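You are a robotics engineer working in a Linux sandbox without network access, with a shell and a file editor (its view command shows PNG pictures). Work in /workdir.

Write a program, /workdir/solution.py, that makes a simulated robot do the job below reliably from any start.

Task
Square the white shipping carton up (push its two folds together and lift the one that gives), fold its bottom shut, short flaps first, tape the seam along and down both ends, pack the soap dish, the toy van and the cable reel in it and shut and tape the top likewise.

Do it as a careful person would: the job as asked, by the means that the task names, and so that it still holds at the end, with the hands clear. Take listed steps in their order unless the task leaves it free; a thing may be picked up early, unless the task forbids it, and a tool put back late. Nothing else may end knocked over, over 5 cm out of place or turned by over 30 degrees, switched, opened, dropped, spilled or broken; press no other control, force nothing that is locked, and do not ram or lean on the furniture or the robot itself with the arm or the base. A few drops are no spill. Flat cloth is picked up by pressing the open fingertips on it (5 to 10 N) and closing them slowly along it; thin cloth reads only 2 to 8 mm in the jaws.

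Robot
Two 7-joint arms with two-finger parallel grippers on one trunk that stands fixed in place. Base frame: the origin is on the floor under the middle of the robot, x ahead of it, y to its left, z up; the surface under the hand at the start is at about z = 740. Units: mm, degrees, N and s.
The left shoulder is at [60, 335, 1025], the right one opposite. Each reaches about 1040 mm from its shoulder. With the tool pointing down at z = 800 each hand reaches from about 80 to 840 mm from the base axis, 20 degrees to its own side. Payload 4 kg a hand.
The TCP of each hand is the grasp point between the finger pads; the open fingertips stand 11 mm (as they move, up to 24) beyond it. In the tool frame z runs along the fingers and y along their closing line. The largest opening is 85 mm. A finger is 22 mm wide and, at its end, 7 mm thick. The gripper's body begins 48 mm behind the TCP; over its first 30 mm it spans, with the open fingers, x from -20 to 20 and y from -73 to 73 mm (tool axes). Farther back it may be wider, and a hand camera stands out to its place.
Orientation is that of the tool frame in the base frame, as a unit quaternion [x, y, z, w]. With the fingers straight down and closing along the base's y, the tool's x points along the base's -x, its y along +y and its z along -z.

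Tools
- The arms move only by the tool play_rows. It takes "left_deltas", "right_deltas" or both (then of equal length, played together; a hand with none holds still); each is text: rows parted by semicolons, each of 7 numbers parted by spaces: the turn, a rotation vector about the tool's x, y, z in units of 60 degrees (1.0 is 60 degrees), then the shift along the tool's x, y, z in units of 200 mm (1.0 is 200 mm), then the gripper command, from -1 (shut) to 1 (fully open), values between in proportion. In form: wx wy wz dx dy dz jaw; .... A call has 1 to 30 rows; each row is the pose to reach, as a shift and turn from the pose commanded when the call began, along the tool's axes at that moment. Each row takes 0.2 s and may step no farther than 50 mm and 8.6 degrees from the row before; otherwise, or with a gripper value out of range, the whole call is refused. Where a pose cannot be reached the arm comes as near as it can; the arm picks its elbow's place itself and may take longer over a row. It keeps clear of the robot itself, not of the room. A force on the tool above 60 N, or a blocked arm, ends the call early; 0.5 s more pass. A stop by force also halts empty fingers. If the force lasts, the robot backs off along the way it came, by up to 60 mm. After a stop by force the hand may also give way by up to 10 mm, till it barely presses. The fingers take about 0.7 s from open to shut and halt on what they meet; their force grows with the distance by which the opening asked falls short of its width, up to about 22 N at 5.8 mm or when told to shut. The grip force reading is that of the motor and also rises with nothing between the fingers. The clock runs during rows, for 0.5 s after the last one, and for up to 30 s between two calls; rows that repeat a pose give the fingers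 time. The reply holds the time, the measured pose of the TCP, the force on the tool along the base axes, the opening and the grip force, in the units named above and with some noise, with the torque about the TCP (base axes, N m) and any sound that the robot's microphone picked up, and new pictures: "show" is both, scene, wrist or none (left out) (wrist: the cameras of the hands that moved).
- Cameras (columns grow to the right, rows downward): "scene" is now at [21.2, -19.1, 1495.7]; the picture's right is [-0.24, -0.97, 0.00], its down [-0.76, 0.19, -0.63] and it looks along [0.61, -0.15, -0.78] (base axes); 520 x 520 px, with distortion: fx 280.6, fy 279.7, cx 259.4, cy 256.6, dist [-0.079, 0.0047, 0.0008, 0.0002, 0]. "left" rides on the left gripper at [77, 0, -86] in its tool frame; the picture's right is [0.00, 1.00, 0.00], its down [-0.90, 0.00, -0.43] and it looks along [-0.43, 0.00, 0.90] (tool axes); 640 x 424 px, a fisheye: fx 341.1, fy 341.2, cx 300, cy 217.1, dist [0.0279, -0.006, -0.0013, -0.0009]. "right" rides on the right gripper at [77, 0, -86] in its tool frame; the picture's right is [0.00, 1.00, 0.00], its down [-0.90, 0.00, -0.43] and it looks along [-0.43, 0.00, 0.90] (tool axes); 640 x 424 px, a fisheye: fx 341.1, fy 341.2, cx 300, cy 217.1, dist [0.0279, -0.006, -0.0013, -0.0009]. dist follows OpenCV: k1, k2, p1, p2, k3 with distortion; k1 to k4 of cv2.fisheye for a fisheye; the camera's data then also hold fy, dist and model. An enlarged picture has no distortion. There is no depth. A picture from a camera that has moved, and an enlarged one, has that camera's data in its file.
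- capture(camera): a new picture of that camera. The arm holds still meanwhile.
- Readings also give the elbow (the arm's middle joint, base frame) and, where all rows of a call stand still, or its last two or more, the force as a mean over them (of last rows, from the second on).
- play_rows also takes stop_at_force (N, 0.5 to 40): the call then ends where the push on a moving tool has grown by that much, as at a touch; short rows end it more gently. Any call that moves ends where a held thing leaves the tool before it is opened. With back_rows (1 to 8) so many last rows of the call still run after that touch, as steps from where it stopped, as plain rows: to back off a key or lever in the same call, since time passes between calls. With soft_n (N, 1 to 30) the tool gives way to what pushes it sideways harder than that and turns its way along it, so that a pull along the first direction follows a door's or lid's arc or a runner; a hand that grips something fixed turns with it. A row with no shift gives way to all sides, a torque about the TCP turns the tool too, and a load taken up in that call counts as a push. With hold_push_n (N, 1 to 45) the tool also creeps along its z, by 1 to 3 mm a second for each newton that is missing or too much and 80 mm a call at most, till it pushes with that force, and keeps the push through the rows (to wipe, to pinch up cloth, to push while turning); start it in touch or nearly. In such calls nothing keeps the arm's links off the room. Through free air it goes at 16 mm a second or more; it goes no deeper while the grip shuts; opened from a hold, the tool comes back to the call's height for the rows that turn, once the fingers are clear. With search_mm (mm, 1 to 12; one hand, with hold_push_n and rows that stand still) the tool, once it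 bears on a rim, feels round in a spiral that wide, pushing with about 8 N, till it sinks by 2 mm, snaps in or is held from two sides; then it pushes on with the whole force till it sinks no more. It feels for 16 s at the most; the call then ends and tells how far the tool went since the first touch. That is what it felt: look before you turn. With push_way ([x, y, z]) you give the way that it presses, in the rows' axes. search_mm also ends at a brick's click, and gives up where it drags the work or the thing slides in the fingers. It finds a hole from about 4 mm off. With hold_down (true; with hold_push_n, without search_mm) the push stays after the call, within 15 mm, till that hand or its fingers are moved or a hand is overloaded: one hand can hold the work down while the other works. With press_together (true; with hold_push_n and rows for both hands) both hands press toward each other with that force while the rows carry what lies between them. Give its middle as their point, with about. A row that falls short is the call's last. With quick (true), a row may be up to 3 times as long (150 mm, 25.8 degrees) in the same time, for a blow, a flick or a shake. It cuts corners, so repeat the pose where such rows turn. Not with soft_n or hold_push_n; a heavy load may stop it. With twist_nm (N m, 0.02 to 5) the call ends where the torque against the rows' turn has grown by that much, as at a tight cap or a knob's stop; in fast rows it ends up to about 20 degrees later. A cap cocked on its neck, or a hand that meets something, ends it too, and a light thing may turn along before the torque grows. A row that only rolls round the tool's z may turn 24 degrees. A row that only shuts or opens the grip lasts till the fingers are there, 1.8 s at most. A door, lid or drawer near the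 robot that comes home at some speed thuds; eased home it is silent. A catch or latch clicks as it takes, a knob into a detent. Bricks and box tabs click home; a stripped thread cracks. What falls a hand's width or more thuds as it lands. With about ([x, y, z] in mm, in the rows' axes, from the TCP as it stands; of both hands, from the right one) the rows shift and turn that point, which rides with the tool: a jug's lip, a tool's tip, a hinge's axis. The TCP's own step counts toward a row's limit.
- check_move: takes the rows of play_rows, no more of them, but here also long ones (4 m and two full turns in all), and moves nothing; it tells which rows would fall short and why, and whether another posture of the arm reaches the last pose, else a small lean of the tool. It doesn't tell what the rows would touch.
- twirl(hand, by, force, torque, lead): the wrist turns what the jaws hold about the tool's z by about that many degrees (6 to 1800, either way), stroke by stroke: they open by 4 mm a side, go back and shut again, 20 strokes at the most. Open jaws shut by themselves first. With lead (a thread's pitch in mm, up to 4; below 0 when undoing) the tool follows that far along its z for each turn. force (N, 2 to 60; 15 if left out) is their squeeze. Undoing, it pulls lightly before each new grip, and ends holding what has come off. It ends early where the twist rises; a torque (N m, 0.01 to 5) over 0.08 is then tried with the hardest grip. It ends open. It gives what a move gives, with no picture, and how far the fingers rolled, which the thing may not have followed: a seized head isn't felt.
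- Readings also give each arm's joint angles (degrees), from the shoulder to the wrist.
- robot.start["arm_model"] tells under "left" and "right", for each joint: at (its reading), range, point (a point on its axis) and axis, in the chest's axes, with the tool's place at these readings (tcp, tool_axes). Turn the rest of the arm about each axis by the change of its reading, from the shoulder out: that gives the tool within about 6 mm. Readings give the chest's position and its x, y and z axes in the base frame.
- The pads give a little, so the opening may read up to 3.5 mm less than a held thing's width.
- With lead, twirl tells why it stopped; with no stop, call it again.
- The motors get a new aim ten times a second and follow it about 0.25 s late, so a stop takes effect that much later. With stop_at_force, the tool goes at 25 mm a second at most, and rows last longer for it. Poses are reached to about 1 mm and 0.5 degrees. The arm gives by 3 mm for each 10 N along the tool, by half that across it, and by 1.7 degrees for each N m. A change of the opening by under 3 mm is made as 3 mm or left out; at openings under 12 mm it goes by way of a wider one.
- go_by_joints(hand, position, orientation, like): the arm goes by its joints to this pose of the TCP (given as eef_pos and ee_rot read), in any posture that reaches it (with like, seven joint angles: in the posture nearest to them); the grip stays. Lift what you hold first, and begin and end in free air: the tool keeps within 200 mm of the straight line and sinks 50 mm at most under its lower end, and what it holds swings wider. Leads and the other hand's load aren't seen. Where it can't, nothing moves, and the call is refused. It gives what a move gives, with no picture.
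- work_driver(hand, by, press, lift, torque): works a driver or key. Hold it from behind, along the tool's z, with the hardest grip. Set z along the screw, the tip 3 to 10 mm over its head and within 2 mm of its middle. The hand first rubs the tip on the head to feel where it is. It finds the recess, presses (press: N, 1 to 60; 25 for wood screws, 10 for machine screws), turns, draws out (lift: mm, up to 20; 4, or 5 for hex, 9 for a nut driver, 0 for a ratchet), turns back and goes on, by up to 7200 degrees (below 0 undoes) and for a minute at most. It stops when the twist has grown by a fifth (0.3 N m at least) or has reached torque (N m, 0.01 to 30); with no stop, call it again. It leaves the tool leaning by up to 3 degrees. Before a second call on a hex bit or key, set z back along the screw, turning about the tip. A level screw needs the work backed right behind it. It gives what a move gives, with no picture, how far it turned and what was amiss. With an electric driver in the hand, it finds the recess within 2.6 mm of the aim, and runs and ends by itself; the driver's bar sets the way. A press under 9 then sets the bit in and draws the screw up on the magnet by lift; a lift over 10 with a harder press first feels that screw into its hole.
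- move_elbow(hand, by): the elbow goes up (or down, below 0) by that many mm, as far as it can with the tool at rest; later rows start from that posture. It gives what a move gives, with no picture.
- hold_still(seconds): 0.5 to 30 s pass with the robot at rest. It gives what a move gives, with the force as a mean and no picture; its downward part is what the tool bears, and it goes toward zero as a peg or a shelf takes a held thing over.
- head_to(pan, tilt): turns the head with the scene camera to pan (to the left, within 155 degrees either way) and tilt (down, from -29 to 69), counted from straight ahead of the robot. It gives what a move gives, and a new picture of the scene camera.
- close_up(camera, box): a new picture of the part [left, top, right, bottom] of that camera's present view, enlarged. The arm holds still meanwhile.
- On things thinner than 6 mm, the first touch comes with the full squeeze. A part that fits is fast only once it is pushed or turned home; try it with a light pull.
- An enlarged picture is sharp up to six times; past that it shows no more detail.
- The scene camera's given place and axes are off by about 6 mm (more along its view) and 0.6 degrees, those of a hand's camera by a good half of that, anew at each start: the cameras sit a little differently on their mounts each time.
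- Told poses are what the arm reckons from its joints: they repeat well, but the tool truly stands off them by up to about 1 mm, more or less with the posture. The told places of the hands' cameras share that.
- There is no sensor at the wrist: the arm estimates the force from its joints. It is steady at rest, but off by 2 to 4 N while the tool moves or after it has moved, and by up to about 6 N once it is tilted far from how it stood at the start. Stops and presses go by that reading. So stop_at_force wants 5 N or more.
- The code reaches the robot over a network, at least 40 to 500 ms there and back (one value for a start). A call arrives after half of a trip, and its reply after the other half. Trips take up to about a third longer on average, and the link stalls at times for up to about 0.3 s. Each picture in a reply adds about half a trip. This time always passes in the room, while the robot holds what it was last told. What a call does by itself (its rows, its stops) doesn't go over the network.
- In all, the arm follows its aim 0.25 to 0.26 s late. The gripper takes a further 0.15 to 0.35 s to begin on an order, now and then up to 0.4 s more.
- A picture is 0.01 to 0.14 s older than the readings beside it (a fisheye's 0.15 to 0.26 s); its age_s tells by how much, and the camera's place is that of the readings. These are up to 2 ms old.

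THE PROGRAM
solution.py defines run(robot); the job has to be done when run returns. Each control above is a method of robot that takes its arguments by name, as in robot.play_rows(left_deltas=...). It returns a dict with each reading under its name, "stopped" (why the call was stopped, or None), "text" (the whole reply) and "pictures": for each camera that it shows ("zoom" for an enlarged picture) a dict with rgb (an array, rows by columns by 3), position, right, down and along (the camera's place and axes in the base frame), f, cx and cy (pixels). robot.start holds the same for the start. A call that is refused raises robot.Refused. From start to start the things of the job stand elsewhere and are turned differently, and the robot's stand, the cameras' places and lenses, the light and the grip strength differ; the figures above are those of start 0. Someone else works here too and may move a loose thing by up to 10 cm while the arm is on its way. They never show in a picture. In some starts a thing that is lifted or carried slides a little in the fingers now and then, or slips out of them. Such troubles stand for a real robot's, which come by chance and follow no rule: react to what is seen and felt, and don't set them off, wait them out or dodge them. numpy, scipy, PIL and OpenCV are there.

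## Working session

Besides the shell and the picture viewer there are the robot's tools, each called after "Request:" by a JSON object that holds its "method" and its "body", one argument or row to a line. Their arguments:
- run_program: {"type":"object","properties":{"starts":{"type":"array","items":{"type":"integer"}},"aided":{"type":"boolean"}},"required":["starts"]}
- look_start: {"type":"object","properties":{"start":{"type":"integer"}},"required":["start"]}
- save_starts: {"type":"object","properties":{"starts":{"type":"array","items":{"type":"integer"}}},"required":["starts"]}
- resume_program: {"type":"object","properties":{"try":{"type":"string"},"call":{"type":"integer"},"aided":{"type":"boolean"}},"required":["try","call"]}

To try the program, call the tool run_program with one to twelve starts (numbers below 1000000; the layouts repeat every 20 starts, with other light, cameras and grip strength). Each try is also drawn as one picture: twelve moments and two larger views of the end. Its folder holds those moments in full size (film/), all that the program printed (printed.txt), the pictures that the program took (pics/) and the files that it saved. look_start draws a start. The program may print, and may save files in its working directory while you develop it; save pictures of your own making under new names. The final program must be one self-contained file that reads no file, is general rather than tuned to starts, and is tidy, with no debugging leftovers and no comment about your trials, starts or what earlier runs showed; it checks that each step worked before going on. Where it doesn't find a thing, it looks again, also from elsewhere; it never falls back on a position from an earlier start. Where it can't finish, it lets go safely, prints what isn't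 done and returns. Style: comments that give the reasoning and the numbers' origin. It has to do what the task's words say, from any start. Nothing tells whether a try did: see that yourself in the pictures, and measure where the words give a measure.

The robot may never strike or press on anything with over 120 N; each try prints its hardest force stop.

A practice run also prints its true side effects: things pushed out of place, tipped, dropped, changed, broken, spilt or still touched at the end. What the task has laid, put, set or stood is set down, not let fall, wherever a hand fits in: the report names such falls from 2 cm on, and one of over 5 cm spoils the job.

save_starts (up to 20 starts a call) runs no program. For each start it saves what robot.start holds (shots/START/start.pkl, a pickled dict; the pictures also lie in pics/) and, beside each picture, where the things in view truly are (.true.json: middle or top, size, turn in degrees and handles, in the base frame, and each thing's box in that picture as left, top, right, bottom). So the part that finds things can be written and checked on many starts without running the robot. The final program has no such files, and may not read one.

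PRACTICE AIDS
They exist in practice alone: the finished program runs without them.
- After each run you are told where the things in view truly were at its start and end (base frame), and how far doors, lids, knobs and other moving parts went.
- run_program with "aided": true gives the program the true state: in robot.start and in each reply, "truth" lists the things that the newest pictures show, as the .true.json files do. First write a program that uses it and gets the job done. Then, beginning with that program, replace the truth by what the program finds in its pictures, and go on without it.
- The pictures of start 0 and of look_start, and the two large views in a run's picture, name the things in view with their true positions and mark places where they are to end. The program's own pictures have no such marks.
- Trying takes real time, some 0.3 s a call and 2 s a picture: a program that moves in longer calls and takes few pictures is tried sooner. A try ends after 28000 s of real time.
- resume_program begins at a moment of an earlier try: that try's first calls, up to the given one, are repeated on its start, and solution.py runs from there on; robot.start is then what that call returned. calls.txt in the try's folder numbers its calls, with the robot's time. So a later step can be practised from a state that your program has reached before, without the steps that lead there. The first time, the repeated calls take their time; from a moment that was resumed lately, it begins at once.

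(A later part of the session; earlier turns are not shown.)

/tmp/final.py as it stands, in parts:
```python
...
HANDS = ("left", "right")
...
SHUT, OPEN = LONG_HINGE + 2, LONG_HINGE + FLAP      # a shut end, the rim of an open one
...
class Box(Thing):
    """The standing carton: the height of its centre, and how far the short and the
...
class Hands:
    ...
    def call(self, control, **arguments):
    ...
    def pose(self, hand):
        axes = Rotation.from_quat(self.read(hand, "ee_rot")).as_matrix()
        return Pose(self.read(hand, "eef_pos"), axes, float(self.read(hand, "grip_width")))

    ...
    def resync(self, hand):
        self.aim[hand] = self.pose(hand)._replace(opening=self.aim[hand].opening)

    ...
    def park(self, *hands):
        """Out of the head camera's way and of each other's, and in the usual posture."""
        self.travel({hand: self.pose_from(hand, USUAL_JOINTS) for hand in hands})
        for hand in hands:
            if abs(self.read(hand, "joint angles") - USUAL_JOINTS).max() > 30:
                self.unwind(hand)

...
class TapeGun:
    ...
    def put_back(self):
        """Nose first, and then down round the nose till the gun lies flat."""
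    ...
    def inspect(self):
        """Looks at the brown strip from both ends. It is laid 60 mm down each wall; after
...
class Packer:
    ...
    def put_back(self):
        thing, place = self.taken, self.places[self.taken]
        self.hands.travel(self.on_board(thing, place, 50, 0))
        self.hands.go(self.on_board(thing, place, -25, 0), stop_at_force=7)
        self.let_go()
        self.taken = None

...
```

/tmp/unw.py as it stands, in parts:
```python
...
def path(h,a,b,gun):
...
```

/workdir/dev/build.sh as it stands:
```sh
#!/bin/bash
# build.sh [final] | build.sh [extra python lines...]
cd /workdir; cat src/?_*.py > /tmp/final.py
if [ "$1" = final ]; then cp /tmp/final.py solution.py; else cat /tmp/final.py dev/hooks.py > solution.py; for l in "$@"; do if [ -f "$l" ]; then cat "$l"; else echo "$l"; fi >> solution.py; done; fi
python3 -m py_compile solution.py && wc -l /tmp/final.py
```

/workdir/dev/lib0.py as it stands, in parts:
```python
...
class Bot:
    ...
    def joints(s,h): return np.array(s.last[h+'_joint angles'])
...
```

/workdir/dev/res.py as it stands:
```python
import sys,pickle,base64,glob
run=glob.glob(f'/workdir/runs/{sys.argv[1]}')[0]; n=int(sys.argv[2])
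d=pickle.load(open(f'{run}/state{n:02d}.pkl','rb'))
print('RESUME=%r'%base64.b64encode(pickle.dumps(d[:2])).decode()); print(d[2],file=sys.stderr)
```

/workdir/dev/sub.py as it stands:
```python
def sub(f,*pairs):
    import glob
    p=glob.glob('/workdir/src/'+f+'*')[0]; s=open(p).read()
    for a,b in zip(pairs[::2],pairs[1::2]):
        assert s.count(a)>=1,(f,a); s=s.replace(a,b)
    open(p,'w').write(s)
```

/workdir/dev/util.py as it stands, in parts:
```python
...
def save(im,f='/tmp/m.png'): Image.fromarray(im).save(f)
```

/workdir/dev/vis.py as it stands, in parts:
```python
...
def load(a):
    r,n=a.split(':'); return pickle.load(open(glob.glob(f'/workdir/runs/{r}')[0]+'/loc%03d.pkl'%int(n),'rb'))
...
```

```bash
cd /workdir/runs; sed -n 318,425p 043_start7/log.txt | cut -c1-230
```

```text
355 t706 grip | L p[462 473 772] e[-0.6 0.0 0.4] F[-2.9 0.0 1.2] M[-0.1 -0.0 -0.0] w22 q[-12 39 11 110 -13 32 -157]
357 t710 fetch | L p[463 473 922] e[0.4 -0.4 0.3] F[-1.1 0.2 -4.5] M[-0.3 0.3 0.1] w22 q[-8 24 16 101 -8 57 -161]
358 t715 travel | L p[380 120 1151] e[-0.3 0.3 0.7] F[-1.4 -0.3 -3.1] M[0.1 -0.1 0.0] w22 q[24 10 -11 77 2 94 -140]
359 t715 travel | R p[390 -391 1150] e[0.3 -0.1 -0.4] F[-2.0 1.1 0.4] M[-0.2 -0.1 0.1] w0 q[-36 6 -30 82 4 95 0]
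  GUN {'centre': [407.0, 87.0, 1115.0], 'yaw': -75.0, 'tilt': 21, 'handles': [[367.0, 167.0, 1148.0]]} model centre [407.8 81.8 1121.9] [406.8 85.8 1147.0]
  LOC 45 tape gun 1 guess [0 0 20 0] seen [6.5 8.9 20.6 -19.7] 0.91
363 t721 travel | R p[444 -14 1185] e[-0.0 0.8 1.3] F[-2.0 0.9 2.5] M[-0.2 -0.2 -0.2] w0 q[16 20 -8 64 -27 91 -100]
364 t725 seat | R p[439 5 1103] e[1.1 -1.7 0.6] F[-1.1 -3.3 4.1] M[-0.2 -0.2 -0.1] w0 q[18 21 -9 78 -27 77 -96]
365 t726 seat | R p[448 -31 1158] e[-0.1 -0.2 0.2] F[-0.8 0.0 1.6] M[-0.1 0.1 -0.1] w0 q[14 20 -8 70 -27 88 -96]
366 t727 travel | L p[380 120 1150] e[-0.2 0.3 0.1] F[-0.1 0.0 -3.8] M[0.1 0.3 0.0] w22 q[24 10 -11 77 2 94 -140]
367 t730 travel | R p[390 -391 1150] e[0.6 -0.1 0.0] F[-1.0 2.6 -1.5] M[-0.4 -0.0 0.1] w0 q[-18 5 -9 82 2 95 3]
  GUN {'centre': [406.0, 91.0, 1107.0], 'yaw': -75.0, 'tilt': 33, 'handles': [[369.0, 162.0, 1158.0]]} model centre [407.8 81.8 1121.9] [406.8 85.8 1147.0]
  LOC 46 tape gun 1 guess [0 0 20 0] seen [5.2 12.9 33.1 -18.9] 0.92
371 t738 travel | L p[266 -75 1093] e[0.3 0.3 0.3] F[-2.0 0.5 -4.5] M[-0.0 -0.2 0.2] w22 q[-0 -12 -72 128 75 17 -91]
372 t741 travel | R p[461 106 988] e[0.4 0.2 0.3] F[-2.1 2.3 1.2] M[-0.3 -0.1 0.1] w85 q[36 45 -29 55 20 84 -17]
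  LOC 47 Box 53.5 90 50 1 guess [410 60 42] seen [405.3 58.0 41.1] 0.78 err [-6.4 -2.0 0.1]
375 t745 hold_down | R p[461 106 862] e[0.4 1.0 9.0] F[-2.6 -1.5 14.2] M[-0.1 -0.0 0.2] w62 q[34 50 -28 68 23 66 -20]
376 t748 lay_strip | L p[262 -79 980] e[0.6 0.3 0.3] F[-1.0 -1.7 -3.8] M[0.2 -0.1 0.3] w22 q[-37 -52 -82 139 56 -31 -86]
377 t749 roll | L p[276 -66 982] e[0.2 0.2 -0.2] F[-0.7 -1.4 -4.3] M[0.1 -0.1 0.1] w22 q[-40 -52 -81 141 55 -35 -82]
378 t750 roll | L p[277 -65 982] e[-0.3 -0.2 0.1] F[-1.8 -1.0 -5.1] M[0.1 -0.2 0.3] w22 q[-40 -52 -81 141 55 -35 -82]
379 t750 roll | L p[278 -63 982] e[-0.2 0.5 0.4] F[-2.0 -3.7 -4.6] M[0.3 -0.1 0.5] w22 q[-40 -52 -80 142 55 -36 -82]
380 t751 roll | L p[280 -62 982] e[-0.4 0.2 0.0] F[-3.0 -3.5 -3.6] M[0.1 0.1 0.4] w22 q[-41 -52 -80 142 55 -38 -82]
381 t752 roll | L p[281 -61 982] e[-0.9 -0.2 0.4] F[-4.6 -4.2 -4.6] M[-0.2 0.1 0.4] w22 q[-41 -52 -80 142 55 -38 -81]
382 t753 roll | L p[282 -60 983] e[-0.6 -0.8 0.6] F[-4.3 -3.8 -3.2] M[-0.1 0.5 0.2] w22 q[-42 -51 -80 142 55 -39 -81]
383 t754 roll | L p[283 -60 982] e[-1.8 -1.8 0.4] F[-4.4 -4.0 -3.0] M[-0.2 0.6 0.2] w22 q[-42 -51 -80 142 55 -39 -80]
384 t754 roll | L p[284 -59 982] e[-2.2 -1.9 0.4] F[-5.0 -3.2 -3.4] M[-0.5 0.5 0.1] w22 q[-43 -51 -80 143 55 -40 -80]
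385 t755 roll | L p[286 -58 983] e[-2.0 -2.4 0.7] F[-6.5 -5.6 -3.3] M[-0.6 0.6 0.3] w22 q[-43 -51 -80 143 55 -40 -79]
386 t756 roll | L p[287 -56 983] e[-2.2 -2.2 0.9] F[-8.4 -7.1 -3.2] M[-0.7 0.5 0.4] w22 q[-44 -50 -79 143 55 -41 -79]
387 t758 roll | L p[286 -57 1002] e[-1.4 -1.1 -0.1] F[-3.8 -5.3 -4.6] M[-0.3 0.7 0.0] w22 q[-40 -47 -77 141 60 -36 -82]
388 t758 roll | L p[287 -56 1003] e[-2.4 -1.8 0.7] F[-5.4 -5.5 -5.8] M[-0.6 0.6 0.1] w22 q[-40 -47 -76 141 60 -36 -81]
389 t760 roll | L p[286 -57 1022] e[-1.3 -1.3 0.6] F[-4.0 -4.1 -4.1] M[-0.4 0.7 0.0] w22 q[-36 -43 -75 139 64 -30 -84]
390 t760 roll | L p[287 -56 1022] e[-2.1 -1.9 0.8] F[-5.5 -6.4 -4.7] M[-0.5 0.6 0.3] w22 q[-36 -43 -74 139 64 -31 -84]
391 t764 lay_strip | L p[274 -68 1044] e[0.2 0.4 -0.1] F[-3.2 -1.3 -5.0] M[0.0 -0.3 0.4] w22 q[-26 -39 -80 133 81 -9 -98]
392 t765 roll | L p[268 -74 1034] e[0.5 0.0 0.1] F[-1.7 -3.1 -2.2] M[0.4 0.1 0.5] w22 q[-28 -43 -81 133 78 -11 -97]
393 t766 roll | L p[268 -73 1032] e[0.1 0.7 -0.0] F[-0.8 -2.2 -4.1] M[0.3 0.0 0.4] w22 q[-28 -44 -81 133 77 -12 -96]
394 t766 roll | L p[269 -73 1031] e[0.6 0.1 0.3] F[0.0 -1.6 -3.4] M[0.2 0.1 0.3] w22 q[-28 -44 -80 133 76 -13 -96]
395 t767 roll | L p[269 -72 1029] e[0.5 0.8 -0.0] F[-2.7 -1.2 -3.6] M[0.2 0.0 0.5] w22 q[-28 -45 -80 134 75 -13 -95]
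396 t768 roll | L p[269 -72 1028] e[0.1 0.4 0.5] F[-2.7 -1.9 -2.8] M[0.2 0.1 0.6] w22 q[-29 -45 -80 134 75 -14 -95]
397 t769 roll | L p[269 -72 1027] e[-0.1 -0.2 1.0] F[-2.3 -3.2 -1.2] M[0.3 0.0 0.4] w22 q[-29 -46 -80 134 74 -15 -94]
398 t770 roll | L p[268 -72 1026] e[-1.3 -0.9 1.6] F[-4.1 -4.2 1.7] M[0.2 0.0 0.2] w22 q[-29 -47 -79 134 73 -16 -93]
399 t770 roll | L p[269 -73 1026] e[-1.6 -1.5 2.7] F[-3.3 -3.5 1.7] M[-0.0 0.1 -0.0] w22 q[-30 -47 -79 134 72 -17 -93]
400 t771 roll | L p[269 -74 1026] e[-1.8 -2.6 3.5] F[-4.0 -4.6 4.0] M[0.1 0.0 0.0] w22 q[-30 -47 -79 134 72 -17 -93]
401 t772 roll | L p[269 -74 1026] e[-2.2 -3.0 4.8] F[-6.5 -5.4 7.9] M[0.3 0.1 0.1] w22 q[-30 -47 -79 134 72 -17 -93]
402 t774 roll | L p[278 -66 1030] e[-7.2 -8.4 8.0] F[-14.6 -12.9 16.8] M[-0.8 0.8 0.2] w22 q[-32 -47 -75 136 70 -24 -89]
403 t775 roll | L p[291 -56 1036] e[-9.6 -11.4 14.0] F[-18.4 -13.7 25.3] M[-1.3 0.9 -0.3] w24 q[-34 -47 -72 138 66 -30 -82]
404 t776 roll | L p[308 -43 1040] e[-7.3 -12.6 18.4] F[-15.9 -16.4 32.4] M[-1.6 0.9 -0.4] w28 q[-39 -47 -69 140 64 -36 -76]
405 t779 lay_strip | R p[448 -88 923] e[-0.4 -0.6 -0.0] F[-0.6 1.7 -0.7] M[-0.2 0.1 0.1] w70 q[11 31 -32 94 18 60 -6]
406 t782 roll | L p[355 5 1038] e[0.3 0.9 0.2] F[-2.0 -1.8 -5.1] M[0.1 -0.1 0.2] w22 q[-50 -36 -67 142 69 -43 -68]
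407 t783 roll | L p[354 6 1036] e[-0.3 1.1 -0.4] F[-0.9 -1.9 -4.0] M[0.2 0.0 0.2] w22 q[-50 -36 -68 142 68 -43 -68]
408 t784 roll | L p[355 5 1035] e[-0.1 0.4 0.9] F[-1.8 -3.2 -0.7] M[0.3 0.0 0.3] w22 q[-50 -36 -68 142 68 -43 -67]
409 t784 roll | L p[354 6 1034] e[-0.4 1.2 1.3] F[-3.0 -4.3 0.1] M[0.1 -0.1 0.5] w22 q[-51 -36 -68 142 67 -44 -66]
410 t785 roll | L p[355 6 1033] e[-0.2 0.7 1.1] F[-2.4 -3.4 1.6] M[0.2 -0.2 0.2] w22 q[-51 -37 -68 142 66 -44 -66]
411 t786 roll | L p[355 6 1032] e[-0.6 0.9 1.4] F[-2.7 -3.4 3.1] M[0.2 -0.2 0.3] w22 q[-52 -37 -69 143 66 -45 -65]
412 t789 roll | L p[400 47 1043] e[-0.8 1.0 1.1] F[-3.0 -3.5 1.3] M[0.1 -0.2 0.3] w22 q[-70 -19 -75 139 76 -49 -63]
413 t789 roll | L p[400 47 1043] e[-0.2 0.9 2.7] F[-4.8 -4.1 7.2] M[0.3 -0.1 0.2] w22 q[-70 -19 -76 139 76 -49 -63]
414 t792 roll | L p[444 87 1045] e[-1.9 -0.3 2.3] F[-2.6 -3.2 5.2] M[-0.2 0.1 0.0] w22 q[-114 -18 -100 132 88 -68 -69]
415 t795 roll | L p[491 129 1036] e[-0.6 0.7 2.5] F[-2.7 -3.6 3.9] M[-0.4 0.2 0.2] w22 q[-142 -30 -112 123 91 -91 -75]
416 t798 roll | L p[533 166 1019] e[-1.6 -0.5 2.2] F[-1.9 -4.0 2.9] M[-0.8 0.4 0.1] w22 q[-159 -41 -120 112 91 -105 -82]
417 t800 lay_strip | R p[358 13 924] e[-0.4 0.1 0.7] F[-1.2 -0.9 0.2] M[0.3 0.0 0.1] w70 q[27 31 -34 95 19 60 -24]
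418 t802 hold_down | R p[358 13 853] e[-0.2 0.1 -0.1] F[-0.6 0.8 -1.2] M[-0.3 0.1 0.0] w60 q[29 37 -30 100 23 50 -28]
!! TROUBLE 418 attempt:1466 tape:1218 lay_strip:1178 hold_down:1114 the flaps do not lie flat under the hand
419 t802 grip | L p[533 167 1019] e[-1.4 -0.3 2.2] F[-1.9 -3.6 2.8] M[-0.9 0.4 0.2] w22 q[-159 -41 -120 112 91 -104 -82]
421 t805 retreat | L p[522 202 1034] e[0.1 0.9 -0.5] F[-0.3 -2.6 -5.7] M[0.4 -0.4 0.2] w22 q[-162 -39 -117 112 95 -107 -80] | R p[358 13 893] e[-0.1 0.0 0.4] F[-1.8 1.3 0.0] M[-0.2 -0.2 0.1] w60 q[28 33 -32 97 20 55 -25]
422 t808 travel | R p[389 -392 1151] e[-0.3 -0.7 0.5] F[-0.7 0.3 0.0] M[-0.2 0.2 0.1] w60 q[-17 4 -8 83 2 95 3]
423 t810 unwind | L p[522 202 1230] e[-0.1 0.9 0.5] F[-1.9 -2.5 -3.4] M[0.6 -0.3 0.4] w22 q[-155 -22 -111 90 100 -108 -114]
424 t812 JOINTS left [642 231 1355] [-136 -17 -98 89 84 -74 -96]
425 t815 JOINTS left [669 336 1498] [-116 -11 -87 87 69 -39 -75]
426 t819 JOINTS left [636 482 1525] [-97 -8 -72 86 55 -6 -60]
427 t822 JOINTS left [587 568 1406] [-74 -3 -56 85 36 27 -38]
428 t824 JOINTS left [514 522 1237] [-66 1 -54 84 21 61 -20]
429 t827 JOINTS left [389 391 1151] [-38 6 -32 82 4 94 0]
430 t834 travel | L p[497 479 896] e[-0.8 -0.0 0.9] F[-2.7 0.4 -4.5] M[-0.2 -0.2 0.0] w22 q[-15 30 7 97 -4 54 -165]
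   TEXT 431 stopped in row 7 (left hand): the force on the tool changed by as much as was asked; the commanded pose now lies on the row's line, as far along as the tool got
431 t839 put_back | L p[462 473 790] e[0.0 0.0 0.0] F[-0.4 1.1 -1.5] M[-0.2 0.0 -0.0] w22 q[-12 37 11 111 -13 33 -157]
432 t842 grip | L p[464 474 788] e[1.5 1.4 -1.7] F[-1.9 -1.1 1.0] M[0.2 -0.2 0.1] w56 q[-12 38 12 109 -12 35 -157]
434 t844 put_back | L p[466 475 891] e[3.3 1.3 -1.3] F[-1.8 -0.9 0.5] M[-0.2 -0.2 0.0] w56 q[-8 27 16 103 -9 52 -160]
435 t850 travel | L p[397 392 1152] e[7.7 1.4 1.0] F[-1.3 -0.4 1.0] M[-0.1 0.1 -0.1] w56 q[-15 6 -6 80 2 96 2]
437 t852 travel | L p[389 391 1150] e[-0.4 -0.2 -0.5] F[-1.4 0.9 2.0] M[-0.2 0.0 0.1] w56 q[-16 4 -6 83 2 95 3]
438 t856 travel | L p[519 158 969] e[0.1 -0.2 0.7] F[-0.7 0.1 0.6] M[-0.1 -0.1 0.1] w0 q[6 36 -10 74 -9 80 -54] | R p[301 -39 968] e[0.1 -0.8 -0.4] F[0.0 0.7 0.3] M[-0.0 0.1 0.1] w0 q[15 6 -41 120 14 38 -23]
  LOC 48 Box 53.5 90 90 2 guess [410 60 42] seen [404.5 123.2 45.4] 0.15 err [-77.8 -98.6 -32.6]
442 t860 travel | L p[388 392 1150] e[-0.9 1.1 -1.0] F[-1.1 -1.2 0.1] M[0.1 -0.1 -0.0] w0 q[-17 4 -7 83 1 94 3] | R p[390 -392 1150] e[0.8 -0.5 -0.6] F[-2.7 0.5 -0.6] M[0.0 -0.3 0.1] w0 q[-15 5 -6 83 1 95 3]
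  LOC 49 Box 53.5 90 90 1 guess [410 60 42] seen [512.3 191.6 18.4] 0.13 err [30.0 -30.2 -59.6]
446 t864 travel | L p[388 392 1150] e[-0.7 0.6 -0.9] F[-1.6 -1.8 0.0] M[0.2 -0.2 -0.0] w0 q[-17 4 -7 83 2 94 3] | R p[389 -391 1151] e[-0.2 -0.2 -0.1] F[-2.0 0.7 -0.1] M[-0.1 -0.2 0.1] w0 q[-15 4 -6 83 1 95 3]
  LOC 50 Box 53.5 90 90 1 guess [410 60 42] seen [566.9 218.5 64.9] 0.21 err [84.6 -3.3 -13.1]
450 t868 travel | L p[388 392 1150] e[-0.7 0.6 -0.9] F[-1.5 -1.7 0.0] M[0.2 -0.2 -0.0] w0 q[-17 4 -7 83 2 94 3] | R p[389 -391 1150] e[-0.2 -0.3 -0.2] F[-2.0 0.6 0.0] M[-0.1 -0.2 0.1] w0 q[-15 4 -6 83 1 95 3]
  LOC 51 Box 53.5 90 90 1 guess [410 60 42] seen [370.0 205.9 29.0] 0.16 err [-112.3 -15.9 -49.0]
454 t873 travel | L p[410 60 1120] e[-0.5 -0.5 -0.3] F[-2.2 -1.0 -1.6] M[0.0 -0.2 -0.0] w85 q[19 20 -28 71 9 91 -46]
  LOC 52 Box 53.5 90 90 1 guess [410 60 42] seen [483.9 228.0 76.7] 0.76 err [1.6 6.2 -1.3]
457 t878 travel | L p[518 370 967] e[0.4 -0.7 -0.5] F[-0.9 0.1 1.0] M[-0.1 -0.1 0.1] w0 q[-19 30 -5 84 -14 75 -58] | R p[450 86 967] e[-0.7 0.7 -0.8] F[-1.3 0.1 0.4] M[-0.1 0.0 0.0] w0 q[22 33 -32 85 11 51 24]
  LOC 53 Box 53.5 90 90 2 guess [484 228 77] seen [481.5 219.9 77.1] 0.69 err [-0.8 -1.9 -0.9]
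461 t881 bring_to | L p[514 357 837] e[1.2 -0.9 -0.5] F[-0.6 0.3 0.5] M[0.0 -0.1 0.1] w0 q[-18 40 -5 95 -16 55 -53] | R p[449 82 837] e[-0.6 0.0 -0.9] F[-0.5 0.0 0.5] M[-0.0 0.0 -0.0] w0 q[24 42 -28 95 16 32 23]
462 t883 squeeze | L p[510 338 838] e[2.6 4.4 -0.0] F[-0.9 7.5 0.3] M[0.1 -0.3 0.2] w0 q[-16 38 -7 97 -15 52 -56] | R p[454 102 838] e[-1.3 -4.5 -0.4] F[-3.6 -9.4 2.1] M[0.2 -0.0 0.0] w0 q[26 44 -27 91 16 34 22]
463 t889 bring_to | L p[520 158 899] e[1.6 -0.4 0.9] F[-1.3 0.1 0.3] M[-0.0 -0.3 0.1] w0 q[4 41 -14 80 -6 70 -54] | R p[301 -38 898] e[-0.6 -0.3 -0.4] F[-0.8 0.0 -0.7] M[0.0 -0.0 0.1] w0 q[51 12 -2 129 10 22 -19]
464 t892 travel | L p[389 391 1150] e[-0.5 0.0 -0.2] F[-2.3 1.5 0.7] M[-0.4 -0.4 -0.0] w0 q[-20 4 -11 83 2 94 3] | R p[388 -392 1150] e[-0.7 -0.5 -0.4] F[-1.9 1.2 -1.0] M[-0.2 -0.0 0.1] w0 q[17 4 29 84 -1 95 6]
465 t893 unwind | R p[388 -391 1150] e[-0.8 -0.0 -0.4] F[-2.0 1.4 -0.9] M[-0.3 -0.1 0.1] w0 q[17 4 29 84 -1 95 6]
466 t895 JOINTS right [390 -391 1147] [-10 5 -1 83 1 95 3]
467 t897 JOINTS right [389 -391 1150] [-37 6 -30 82 4 95 0]
468 t903 travel | L p[464 473 962] e[1.4 0.0 0.1] F[-0.5 -0.4 -0.4] M[-0.1 0.1 0.1] w85 q[-12 21 11 97 -5 62 -164]
  LOC 54 tape gun 1 guess [499 496 9] seen [499.9 495.9 8.2] 1.00 err [0.9 0.9 0.2]
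471 t906 fetch | L p[464 473 816] e[1.7 -0.3 -0.6] F[-0.7 -1.3 2.1] M[0.0 -0.1 -0.1] w55 q[-12 34 11 108 -10 38 -159]
472 t908 fetch | L p[464 473 771] e[1.5 -0.4 -0.8] F[-1.6 1.2 0.9] M[-0.2 -0.3 0.3] w55 q[-13 39 10 110 -12 32 -158]
473 t910 grip | L p[464 473 772] e[1.6 -0.5 -0.5] F[-2.8 -0.9 1.3] M[0.0 -0.7 0.2] w22 q[-13 39 10 110 -12 32 -158]
475 t913 fetch | L p[464 473 922] e[1.6 -0.7 0.1] F[-3.7 -0.5 -4.2] M[-0.2 -0.1 0.1] w22 q[-10 24 14 101 -7 56 -162]
   TEXT 476 heard: thud / stopped in row 5 (left hand): the held thing left the tool; the commanded pose is now the measured one
!! TROUBLE 476 seat:1062 travel:580 go:1512 go:522 stopped in row 5 (left hand): the held thing left the tool; the commanded pose is now the measured one
476 t915 travel | L p[463 473 1110] e[0.0 0.0 0.0] F[-2.3 -0.3 0.8] M[-0.2 -0.3 0.1] w0 q[-8 15 17 77 -5 88 -164]
477 t916 grip | L p[463 473 1110] e[0.1 0.0 0.2] F[-1.2 0.8 0.6] M[-0.3 -0.2 0.1] w0 q[-8 16 17 77 -5 88 -164]
479 t918 retreat | L p[463 473 1150] e[0.1 -0.4 0.5] F[-2.0 -0.5 0.0] M[-0.1 -0.2 -0.1] w0 q[-8 16 17 70 -5 95 -164] | R p[391 -391 1190] e[0.1 -0.4 -0.6] F[-1.5 -0.2 -0.3] M[0.0 -0.2 0.1] w0 q[-35 7 -30 74 4 102 0]
```

```bash
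cd /workdir/runs; ls 043_start7 043_start7/film | head -100; cat ../dev/mont.py
```

```text
043_start7:
calls.txt
film
film.png
loc001.pkl
loc002.pkl
loc003.pkl
loc004.pkl
loc005.pkl
loc006.pkl
loc007.pkl
loc008.pkl
loc009.pkl
loc010.pkl
loc011.pkl
loc012.pkl
loc013.pkl
loc014.pkl
loc015.pkl
loc016.pkl
loc017.pkl
loc018.pkl
loc019.pkl
loc020.pkl
loc021.pkl
loc022.pkl
loc023.pkl
loc024.pkl
loc025.pkl
loc026.pkl
loc027.pkl
loc028.pkl
loc029.pkl
loc030.pkl
loc031.pkl
loc032.pkl
loc033.pkl
loc034.pkl
loc035.pkl
loc036.pkl
loc037.pkl
loc038.pkl
loc039.pkl
loc040.pkl
loc041.pkl
loc042.pkl
loc043.pkl
loc044.pkl
loc045.pkl
loc046.pkl
loc047.pkl
loc048.pkl
loc049.pkl
loc050.pkl
loc051.pkl
loc052.pkl
loc053.pkl
loc054.pkl
loc055.pkl
loc056.pkl
loc057.pkl
loc058.pkl
loc059.pkl
loc060.pkl
loc061.pkl
loc062.pkl
loc063.pkl
loc064.pkl
loc065.pkl
loc066.pkl
loc067.pkl
loc068.pkl
loc069.pkl
loc070.pkl
loc071.pkl
loc072.pkl
loc073.pkl
loc074.pkl
loc075.pkl
loc076.pkl
loc077.pkl
loc078.pkl
loc079.pkl
loc080.pkl
loc081.pkl
loc082.pkl
loc083.pkl
loc084.pkl
loc085.pkl
loc086.pkl
loc087.pkl
loc088.pkl
loc089.pkl
loc090.pkl
loc091.pkl
loc092.pkl
loc093.pkl
loc094.pkl
loc095.pkl
loc096.pkl
import sys,glob
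from PIL import Image, ImageDraw
# usage: mont.py run cols scale pattern...
run=sorted(glob.glob(f'/workdir/runs/{sys.argv[1]}*'))[-1]; cols=int(sys.argv[2]); sc=float(sys.argv[3])
fs=[]
for p in sys.argv[4:]:
    fs+=sorted(glob.glob(f'{run}/{p}' if '/' in p or p.endswith('.png') else f'{run}/pics/{p}*.png'))
ims=[Image.open(f).convert('RGB') for f in fs]
ims=[i.resize((int(i.width*sc),int(i.height*sc)),Image.LANCZOS) for i in ims]
w=max(i.width for i in ims); h=max(i.height for i in ims)
W=Image.new('RGB',(w*cols,h*((len(ims)+cols-1)//cols)))
for k,(i,f) in enumerate(zip(ims,fs)):
    W.paste(i,((k%cols)*w,(k//cols)*h)); ImageDraw.Draw(W).text(((k%cols)*w+3,(k//cols)*h+3),f.split('/')[-1][:-4],fill=(255,0,255))
W.save('/tmp/m.png'); print(len(fs),W.size)
```

```bash
cd /workdir/runs; for r in 043_start19 043_start3 043_start7 043_start14 042_start2; do echo "=== $r"; n=$(grep -n "TROUBLE.*left the tool" $r/log.txt | head -1 | cut -d: -f1); tail -n +$n $r/log.txt | grep "LOC" | head -12 | cut -c1-140; done
```

```text
=== 043_start19
  LOC 17 Box 121.5 90 50 2 guess [400 60 42] seen [410.4 50.2 36.7] 0.76 err [0.9 1.1 -0.3]
  LOC 18 tape gun 1 guess [427 387 14] seen [374.5 99.7 309.9] 0.40 err [122.5 -162.3 178.9]
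  LOC 19 tape gun 1 guess [427 387 14] seen [241.1 212.1 131.1] 0.38 err [-10.9 -49.9 0.1]
  LOC 20 tape gun 1 guess [427 387 14] seen [367.3 102.7 309.6] 0.40 err [115.3 -159.3 178.6]
  LOC 21 tape gun 1 guess [427 387 14] seen [375.0 138.8 312.4] 0.42 err [123.0 -123.2 181.4]
  LOC 22 Box 121.5 90 50 2 guess [400 60 42] seen [401.2 60.8 42.5] 0.79 err [0.8 1.2 -0.5]
  LOC 23 tape gun 1 guess [427 387 14] seen [374.5 99.7 309.9] 0.40 err [122.5 -162.3 178.9]
  LOC 24 tape gun 1 guess [427 387 14] seen [241.1 212.5 130.8] 0.41 err [-10.9 -49.5 -0.2]
  LOC 25 tape gun 1 guess [427 387 14] seen [367.5 102.8 309.6] 0.40 err [115.5 -159.2 178.6]
  LOC 26 tape gun 1 guess [427 387 14] seen [374.9 139.4 312.5] 0.42 err [122.9 -122.6 181.5]
  LOC 27 Box 121.5 90 50 2 guess [400 60 42] seen [401.4 61.0 42.5] 0.80 err [1.0 1.4 -0.5]
  LOC 28 tape gun 1 guess [427 387 14] seen [361.7 114.5 309.6] 0.43 err [109.7 -147.5 178.6]
=== 043_start3
  LOC 17 Box 121.5 90 50 2 guess [410 80 44] seen [404.2 87.5 45.5] 0.80 err [0.6 -0.1 0.5]
  LOC 18 tape gun 1 guess [468 472 7] seen [181.6 318.7 214.4] 0.33 err [-140.4 -109.3 181.4]
  LOC 19 tape gun 1 guess [468 472 7] seen [309.3 443.4 33.2] 0.31 err [-12.7 15.4 0.2]
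  LOC 20 tape gun 1 guess [468 472 7] seen [311.7 450.0 35.0] 0.37 err [-10.3 22.0 2.0]
  LOC 21 tape gun 1 guess [468 472 7] seen [251.2 333.7 233.0] 0.23 err [-70.8 -94.3 200.0]
  LOC 22 Box 121.5 90 50 2 guess [404 88 46] seen [404.0 87.7 45.5] 0.80 err [0.4 0.1 0.5]
  LOC 23 tape gun 1 guess [468 472 7] seen [181.1 318.0 214.4] 0.28 err [-140.9 -110.0 181.4]
  LOC 24 tape gun 1 guess [468 472 7] seen [309.2 443.5 33.3] 0.33 err [-12.8 15.5 0.3]
  LOC 25 tape gun 1 guess [468 472 7] seen [311.9 449.9 34.9] 0.37 err [-10.1 21.9 1.9]
  LOC 26 tape gun 1 guess [468 472 7] seen [251.5 333.2 233.3] 0.23 err [-70.5 -94.8 200.3]
  LOC 27 Box 121.5 90 50 2 guess [404 88 46] seen [404.2 87.7 45.4] 0.80 err [0.6 0.1 0.4]
  LOC 28 tape gun 1 guess [468 472 7] seen [181.3 317.8 214.6] 0.34 err [-140.7 -110.2 181.6]
=== 043_start7
  LOC 55 Box 53.5 90 90 2 guess [410 60 42] seen [409.2 60.4 42.5] 0.64 err [-0.4 1.7 -0.5]
  LOC 56 tape gun 1 guess [500 496 8] seen [390.9 416.9 89.0] 0.38 err [-22.1 7.9 -6.0]
  LOC 57 tape gun 1 guess [500 496 8] seen [386.1 418.8 91.0] 0.42 err [-26.9 9.8 -4.0]
  LOC 58 tape gun 1 guess [500 496 8] seen [389.5 416.7 90.2] 0.42 err [-23.5 7.7 -4.8]
  LOC 59 tape gun 1 guess [500 496 8] seen [381.9 385.2 95.3] 0.40 err [-31.1 -23.8 0.3]
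  LOC 60 Box 53.5 90 90 2 guess [410 60 42] seen [409.8 60.5 42.1] 0.63 err [0.2 1.8 -0.9]
  LOC 61 tape gun 1 guess [500 496 8] seen [389.6 417.3 89.6] 0.41 err [-23.4 8.3 -5.4]
  LOC 62 tape gun 1 guess [500 496 8] seen [384.9 419.2 91.5] 0.42 err [-28.1 10.2 -3.5]
  LOC 63 tape gun 1 guess [500 496 8] seen [388.3 417.1 90.7] 0.45 err [-24.7 8.1 -4.3]
  LOC 64 tape gun 1 guess [388 417 91] seen [381.1 395.5 94.6] 0.47 err [-31.9 -13.5 -0.4]
  LOC 65 tape gun 1 guess [381 396 95] seen [379.1 409.6 94.5] 0.44 err [-32.9 0.6 -0.5]
  LOC 66 tape gun 1 guess [381 396 95] seen [386.9 414.8 449.4] 0.44 err [-23.1 6.8 355.4]
=== 043_start14
=== 042_start2
  LOC 18 Box 121.5 90 50 2 guess [410 60 42] seen [410.6 62.7 42.8] 0.64 err [2.1 2.2 -1.2]
  LOC 19 tape gun 1 guess [411 535 7] seen [289.4 285.2 245.6] 0.56 err [-66.6 -142.8 177.6]
  LOC 20 tape gun 1 guess [289 285 246] seen [289.8 269.8 247.2] 0.41 err [-66.2 -158.2 179.2]
  LOC 21 tape gun 1 guess [289 285 246] seen [289.3 285.2 245.5] 0.56 err [-66.7 -142.8 177.5]
  LOC 22 tape gun 1 guess [289 285 246] seen [289.7 270.0 247.2] 0.41 err [-66.3 -158.0 179.2]
  LOC 23 tape gun 1 guess [289 285 246] seen [289.4 285.3 245.6] 0.56 err [-66.6 -142.7 177.6]
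  LOC 24 tape gun 1 guess [289 285 246] seen [289.6 269.9 247.2] 0.41 err [-66.4 -158.1 179.2]
  LOC 25 tape gun 1 guess [289 285 246] seen [289.4 285.3 245.6] 0.56 err [-66.6 -142.7 177.6]
  LOC 26 tape gun 1 guess [289 285 246] seen [289.6 269.8 247.2] 0.41 err [-66.4 -158.2 179.2]
  LOC 27 tape gun 1 guess [289 285 246] seen [289.4 285.3 245.6] 0.56 err [-66.6 -142.7 177.6]
  LOC 28 tape gun 1 guess [289 285 246] seen [289.5 270.2 247.2] 0.41 err [-66.5 -157.8 179.2]
  LOC 29 tape gun 1 guess [289 285 246] seen [289.4 285.3 245.6] 0.56 err [-66.6 -142.7 177.6]
```

```bash
cd /workdir; cat > /tmp/raw.py <<'E'
import sys,glob,pickle
from PIL import Image, ImageDraw
ims=[]
for a in sys.argv[2:]:
    r,n=a.split(':'); d=pickle.load(open(glob.glob(f'/workdir/runs/{r}')[0]+'/loc%03d.pkl'%int(n),'rb'))
    for p in d['pics']:
        im=Image.fromarray(p['rgb']); ImageDraw.Draw(im).text((3,3),a,fill=(255,0,255)); ims.append(im)
    print(a,d['truth'].get('blue tape gun'))
cols=int(sys.argv[1]); w=max(i.width for i in ims); h=max(i.height for i in ims)
W=Image.new('RGB',(w*cols,h*((len(ims)+cols-1)//cols)))
for k,i in enumerate(ims): W.paste(i,((k%cols)*w,(k//cols)*h))
W.save('/tmp/m.png')
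E
cp /tmp/raw.py dev/raw.py; python3 dev/raw.py 3 043_start19:19 043_start3:19 043_start7:57 043_start19:21 043_start3:21 043_start7:65
```

```text
043_start19:19 {'name': 'blue tape gun', 'centre': [252.0, 262.0, 767.0], 'size': [307.0, 125.0, 58.0], 'yaw': 131.0, 'tilt': 176, 'foot_top_z': [727.0, 808.0], 'handles': [[300.0, 180.0, 761.0]]}
043_start3:19 {'name': 'blue tape gun', 'centre': [322.0, 428.0, 782.0], 'size': [307.0, 125.0, 58.0], 'yaw': 33.0, 'tilt': 90, 'foot_top_z': [644.0, 919.0], 'handles': [[249.0, 380.0, 744.0]]}
043_start7:57 {'name': 'blue tape gun', 'centre': [413.0, 409.0, 767.0], 'size': [307.0, 125.0, 58.0], 'yaw': 95.0, 'tilt': 176, 'foot_top_z': [727.0, 808.0], 'handles': [[404.0, 315.0, 761.0]]}
043_start19:21 {'name': 'blue tape gun', 'centre': [252.0, 262.0, 767.0], 'size': [307.0, 125.0, 58.0], 'yaw': 131.0, 'tilt': 176, 'foot_top_z': [727.0, 808.0], 'handles': [[300.0, 180.0, 761.0]]}
043_start3:21 {'name': 'blue tape gun', 'centre': [322.0, 428.0, 782.0], 'size': [307.0, 125.0, 58.0], 'yaw': 33.0, 'tilt': 90, 'foot_top_z': [644.0, 919.0], 'handles': [[249.0, 380.0, 744.0]]}
043_start7:65 {'name': 'blue tape gun', 'centre': [412.0, 409.0, 767.0], 'size': [307.0, 125.0, 58.0], 'yaw': 95.0, 'tilt': 176, 'foot_top_z': [728.0, 807.0], 'handles': [[403.0, 314.0, 761.0]]}
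```

View /tmp/m.png

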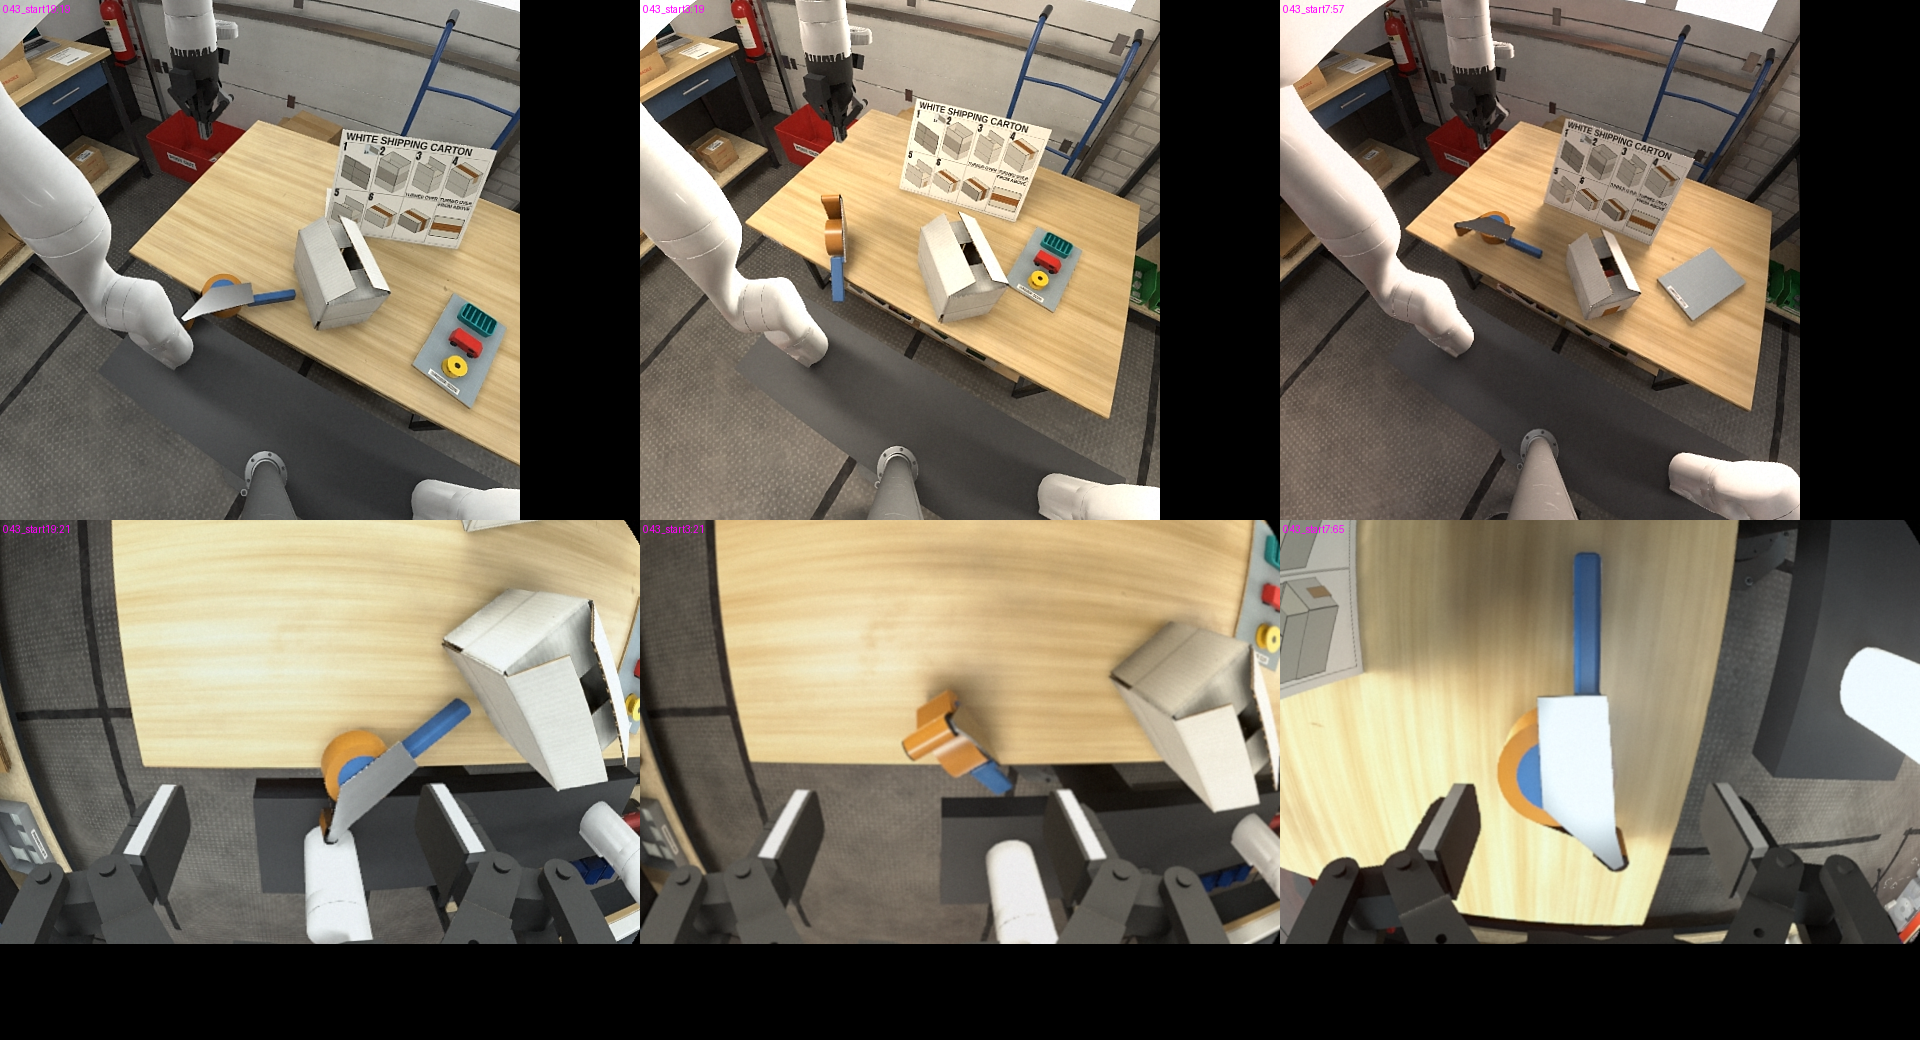

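```bash
cd /workdir/runs; for r in 15 1 4 9 10 12 14; do echo "=== $r"; grep -m1 -B4 "TROUBLE.*go_by_joints" 043_start$r/log.txt | cut -c1-330; done; for r in 17 18; do echo "== $r"; grep "JOINTS left" 043_start$r/log.txt; done
```

```text
=== 15
367 t710 lay_strip | R p[358 13 943] e[0.0 0.2 -0.2] F[-1.1 -1.3 -1.0] M[0.2 -0.2 -0.2] w70 q[19 34 -48 92 27 66 -31]
368 t713 travel | R p[390 -391 1150] e[0.1 -0.2 -0.1] F[-2.1 1.0 0.0] M[0.0 -0.2 0.1] w70 q[-36 6 -29 82 4 95 0]
369 t714 unwind | L p[566 194 1230] e[0.3 0.2 0.1] F[1.4 2.2 -4.1] M[-0.3 -0.2 -0.1] w22 q[-33 15 -25 82 129 -73 -124]
370 t717 JOINTS left [708 263 1367] [-33 13 -25 82 104 -40 -100]
!! TROUBLE 370 put_back:1079 unwind:553 go_by_joints was refused: it found no way there; nothing moved
=== 1
404 t810 lay_strip | R p[355 6 944] e[1.2 -0.1 0.4] F[-0.1 -0.1 0.3] M[0.0 0.0 0.1] w70 q[17 33 -48 94 26 65 -30]
405 t814 travel | R p[390 -391 1150] e[0.9 -0.2 -0.2] F[-0.9 0.3 0.7] M[0.0 -0.1 -0.0] w70 q[-36 6 -29 82 4 95 0]
406 t815 unwind | L p[568 195 1230] e[0.2 0.9 -0.3] F[0.4 -0.2 -5.6] M[-0.1 -0.0 -0.4] w22 q[119 -22 114 83 147 -65 -135]
407 t818 JOINTS left [639 270 1478] [88 -16 86 83 118 -34 -108]
!! TROUBLE 407 put_back:1079 unwind:553 go_by_joints was refused: it found no way there; nothing moved
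=== 4
390 t848 lay_strip | R p[342 -0 943] e[-0.6 0.5 0.2] F[-0.4 -0.8 -0.4] M[0.3 -0.1 -0.1] w70 q[20 29 -43 97 22 63 -27]
391 t851 travel | R p[387 -392 1150] e[-2.0 -0.5 -0.4] F[-1.3 -0.5 0.4] M[0.2 -0.1 -0.1] w70 q[-28 5 -20 83 2 95 1]
392 t853 unwind | L p[559 198 1228] e[-0.4 0.5 -1.7] F[-0.3 -1.0 -3.2] M[0.5 0.1 0.0] w22 q[-16 12 -2 84 124 -77 -122]
393 t856 JOINTS left [705 270 1365] [-19 11 -6 83 100 -43 -98]
!! TROUBLE 393 put_back:1079 unwind:553 go_by_joints was refused: it found no way there; nothing moved
=== 9
372 t718 lay_strip | R p[359 12 944] e[0.6 -0.7 0.4] F[-0.6 -0.2 0.7] M[-0.0 -0.2 -0.1] w70 q[18 34 -49 93 27 66 -31]
373 t722 travel | R p[389 -391 1151] e[-0.0 0.4 -0.1] F[0.3 -0.8 1.7] M[0.1 -0.1 0.1] w70 q[-37 6 -31 82 4 95 0]
374 t723 unwind | L p[570 198 1230] e[0.0 0.7 0.0] F[-0.1 1.1 -4.8] M[-0.1 -0.3 -0.2] w22 q[120 -25 112 81 151 -65 -138]
375 t726 JOINTS left [631 269 1493] [89 -19 83 81 123 -34 -112]
!! TROUBLE 375 put_back:1079 unwind:553 go_by_joints was refused: it found no way there; nothing moved
=== 10
383 t801 lay_strip | R p[358 13 944] e[0.4 -0.2 0.4] F[1.0 -1.3 -0.3] M[0.2 0.2 0.0] w70 q[18 34 -49 93 27 66 -32]
384 t805 travel | R p[389 -392 1151] e[-0.1 -0.9 0.3] F[2.3 -1.8 -1.3] M[0.3 0.4 0.0] w70 q[-36 6 -29 82 4 95 1]
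385 t806 unwind | L p[566 196 1230] e[-1.0 0.4 0.5] F[-1.8 -1.2 -2.9] M[0.3 -0.3 0.1] w22 q[117 -25 108 84 151 -63 -137]
386 t809 JOINTS left [629 267 1487] [86 -19 80 83 123 -31 -111]
!! TROUBLE 386 put_back:1079 unwind:553 go_by_joints was refused: it found no way there; nothing moved
=== 12
440 t900 lay_strip | R p[361 41 943] e[0.5 0.5 0.1] F[-2.0 1.1 0.3] M[-0.2 -0.3 0.1] w70 q[22 37 -48 88 29 68 -30]
441 t904 travel | R p[390 -392 1150] e[0.7 -0.7 -0.3] F[-1.0 0.1 0.7] M[-0.1 -0.1 0.1] w70 q[-35 6 -28 82 4 95 0]
442 t905 unwind | L p[561 234 1229] e[-0.9 -0.1 -0.8] F[-1.1 2.0 -5.9] M[0.0 -0.5 0.1] w22 q[111 -24 109 85 149 -65 -135]
443 t908 JOINTS left [629 297 1478] [81 -17 81 84 119 -34 -108]
!! TROUBLE 443 put_back:1079 unwind:553 go_by_joints was refused: it found no way there; nothing moved
=== 14
371 t746 travel | R p[390 -390 1153] e[0.8 1.3 2.1] F[-0.5 0.0 -0.6] M[0.1 -0.0 0.0] w70 q[-36 6 -31 81 4 96 -0]
373 t748 travel | R p[389 -391 1151] e[-0.2 0.3 0.2] F[0.7 0.0 0.1] M[-0.0 0.2 0.2] w70 q[-37 6 -31 82 4 95 0]
374 t750 unwind | L p[564 223 1230] e[-0.1 0.6 -0.2] F[0.0 -1.0 -6.7] M[-0.1 -0.3 0.0] w22 q[-49 17 -42 83 134 -70 -126]
375 t752 JOINTS left [704 286 1362] [-44 15 -37 82 108 -38 -102]
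!! TROUBLE 375 put_back:1079 unwind:553 go_by_joints was refused: it found no way there; nothing moved
== 17
3 t9 JOINTS left [390 391 1146] [-8 5 1 83 2 95 3]
4 t11 JOINTS left [389 391 1150] [-37 6 -31 82 4 95 -0]
156 t317 JOINTS left [483 304 1308] [79 -32 59 84 2 67 14]
157 t319 JOINTS left [433 308 1314] [47 -21 36 83 0 74 13]
158 t321 JOINTS left [419 314 1267] [19 -12 13 83 2 81 8]
159 t323 JOINTS left [412 344 1202] [-6 -3 -7 82 4 88 4]
160 t325 JOINTS left [389 391 1150] [-36 6 -30 82 4 95 0]
318 t635 JOINTS left [390 391 1150] [-38 6 -32 82 4 95 0]
392 t764 JOINTS left [462 337 1331] [81 -40 48 82 18 71 3]
393 t766 JOINTS left [397 332 1349] [54 -30 28 82 17 78 0]
394 t768 JOINTS left [390 320 1300] [21 -17 7 82 12 83 1]
395 t770 JOINTS left [401 343 1220] [-6 -6 -10 82 8 89 0]
396 t772 JOINTS left [389 392 1150] [-37 6 -31 82 4 95 0]
== 18
3 t10 JOINTS left [389 392 1150] [-35 6 -28 82 3 95 1]
154 t348 JOINTS left [488 280 1323] [84 -34 56 84 7 64 11]
155 t351 JOINTS left [430 294 1334] [54 -25 34 84 7 72 8]
156 t353 JOINTS left [416 301 1284] [22 -15 11 83 6 79 6]
157 t355 JOINTS left [413 337 1210] [-4 -4 -7 82 6 87 2]
158 t358 JOINTS left [390 391 1150] [-37 6 -31 82 4 95 0]
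387 t857 JOINTS left [467 326 1350] [85 -44 44 84 26 68 -3]
388 t859 JOINTS left [382 333 1376] [59 -35 21 84 27 78 -7]
389 t862 JOINTS left [373 312 1324] [28 -21 4 83 20 84 -6]
390 t864 JOINTS left [394 335 1232] [-4 -7 -13 82 12 90 -3]
391 t866 JOINTS left [390 391 1150] [-36 6 -30 82 4 95 0]
```

```bash
cd /workdir; cat > /tmp/e.py <<'E'
import sys; sys.path.insert(0,'dev')
from sub import sub
sub('d','''        the table. go_by_joints may find no long way, so it gets steps of 35 degrees."""''',
'''        the table. go_by_joints may find no long way, so it gets steps of 35 degrees. It
        may also refuse a stop with the wrist straight, and then gets the next one."""''',
'''            self.call("go_by_joints", hand=hand, position=pose.position.tolist(),
                      orientation=Rotation.from_matrix(pose.axes).as_quat().tolist(),
                      like=joints.tolist())
            self.aim[hand] = pose
''','''            with suppress(Trouble):
                self.call("go_by_joints", hand=hand, position=pose.position.tolist(),
                          orientation=Rotation.from_matrix(pose.axes).as_quat().tolist(),
                          like=joints.tolist())
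                self.aim[hand] = pose
''')
E
python3 /tmp/e.py
cat > /tmp/c.py <<'E'
def CUSTOM(job, steps):
    def f():
        h = job.hands
        for hand in HANDS: h.resync(hand)
        h.aim['left'] = h.aim['left']._replace(opening=0); h.laden = {'left'}
        job.gun.droop = 37; job.gun.strips = 1; job.carton.shape = Box(SHUT, 90, 90)
        job.gun.put_back(); h.park('left'); job.gun.inspect()
    return [('x', None, f)] * 15
E
dev/build.sh "$(python3 dev/res.py 043_start15 14)" /tmp/c.py
```

```text
1484 /tmp/final.py589.5
```

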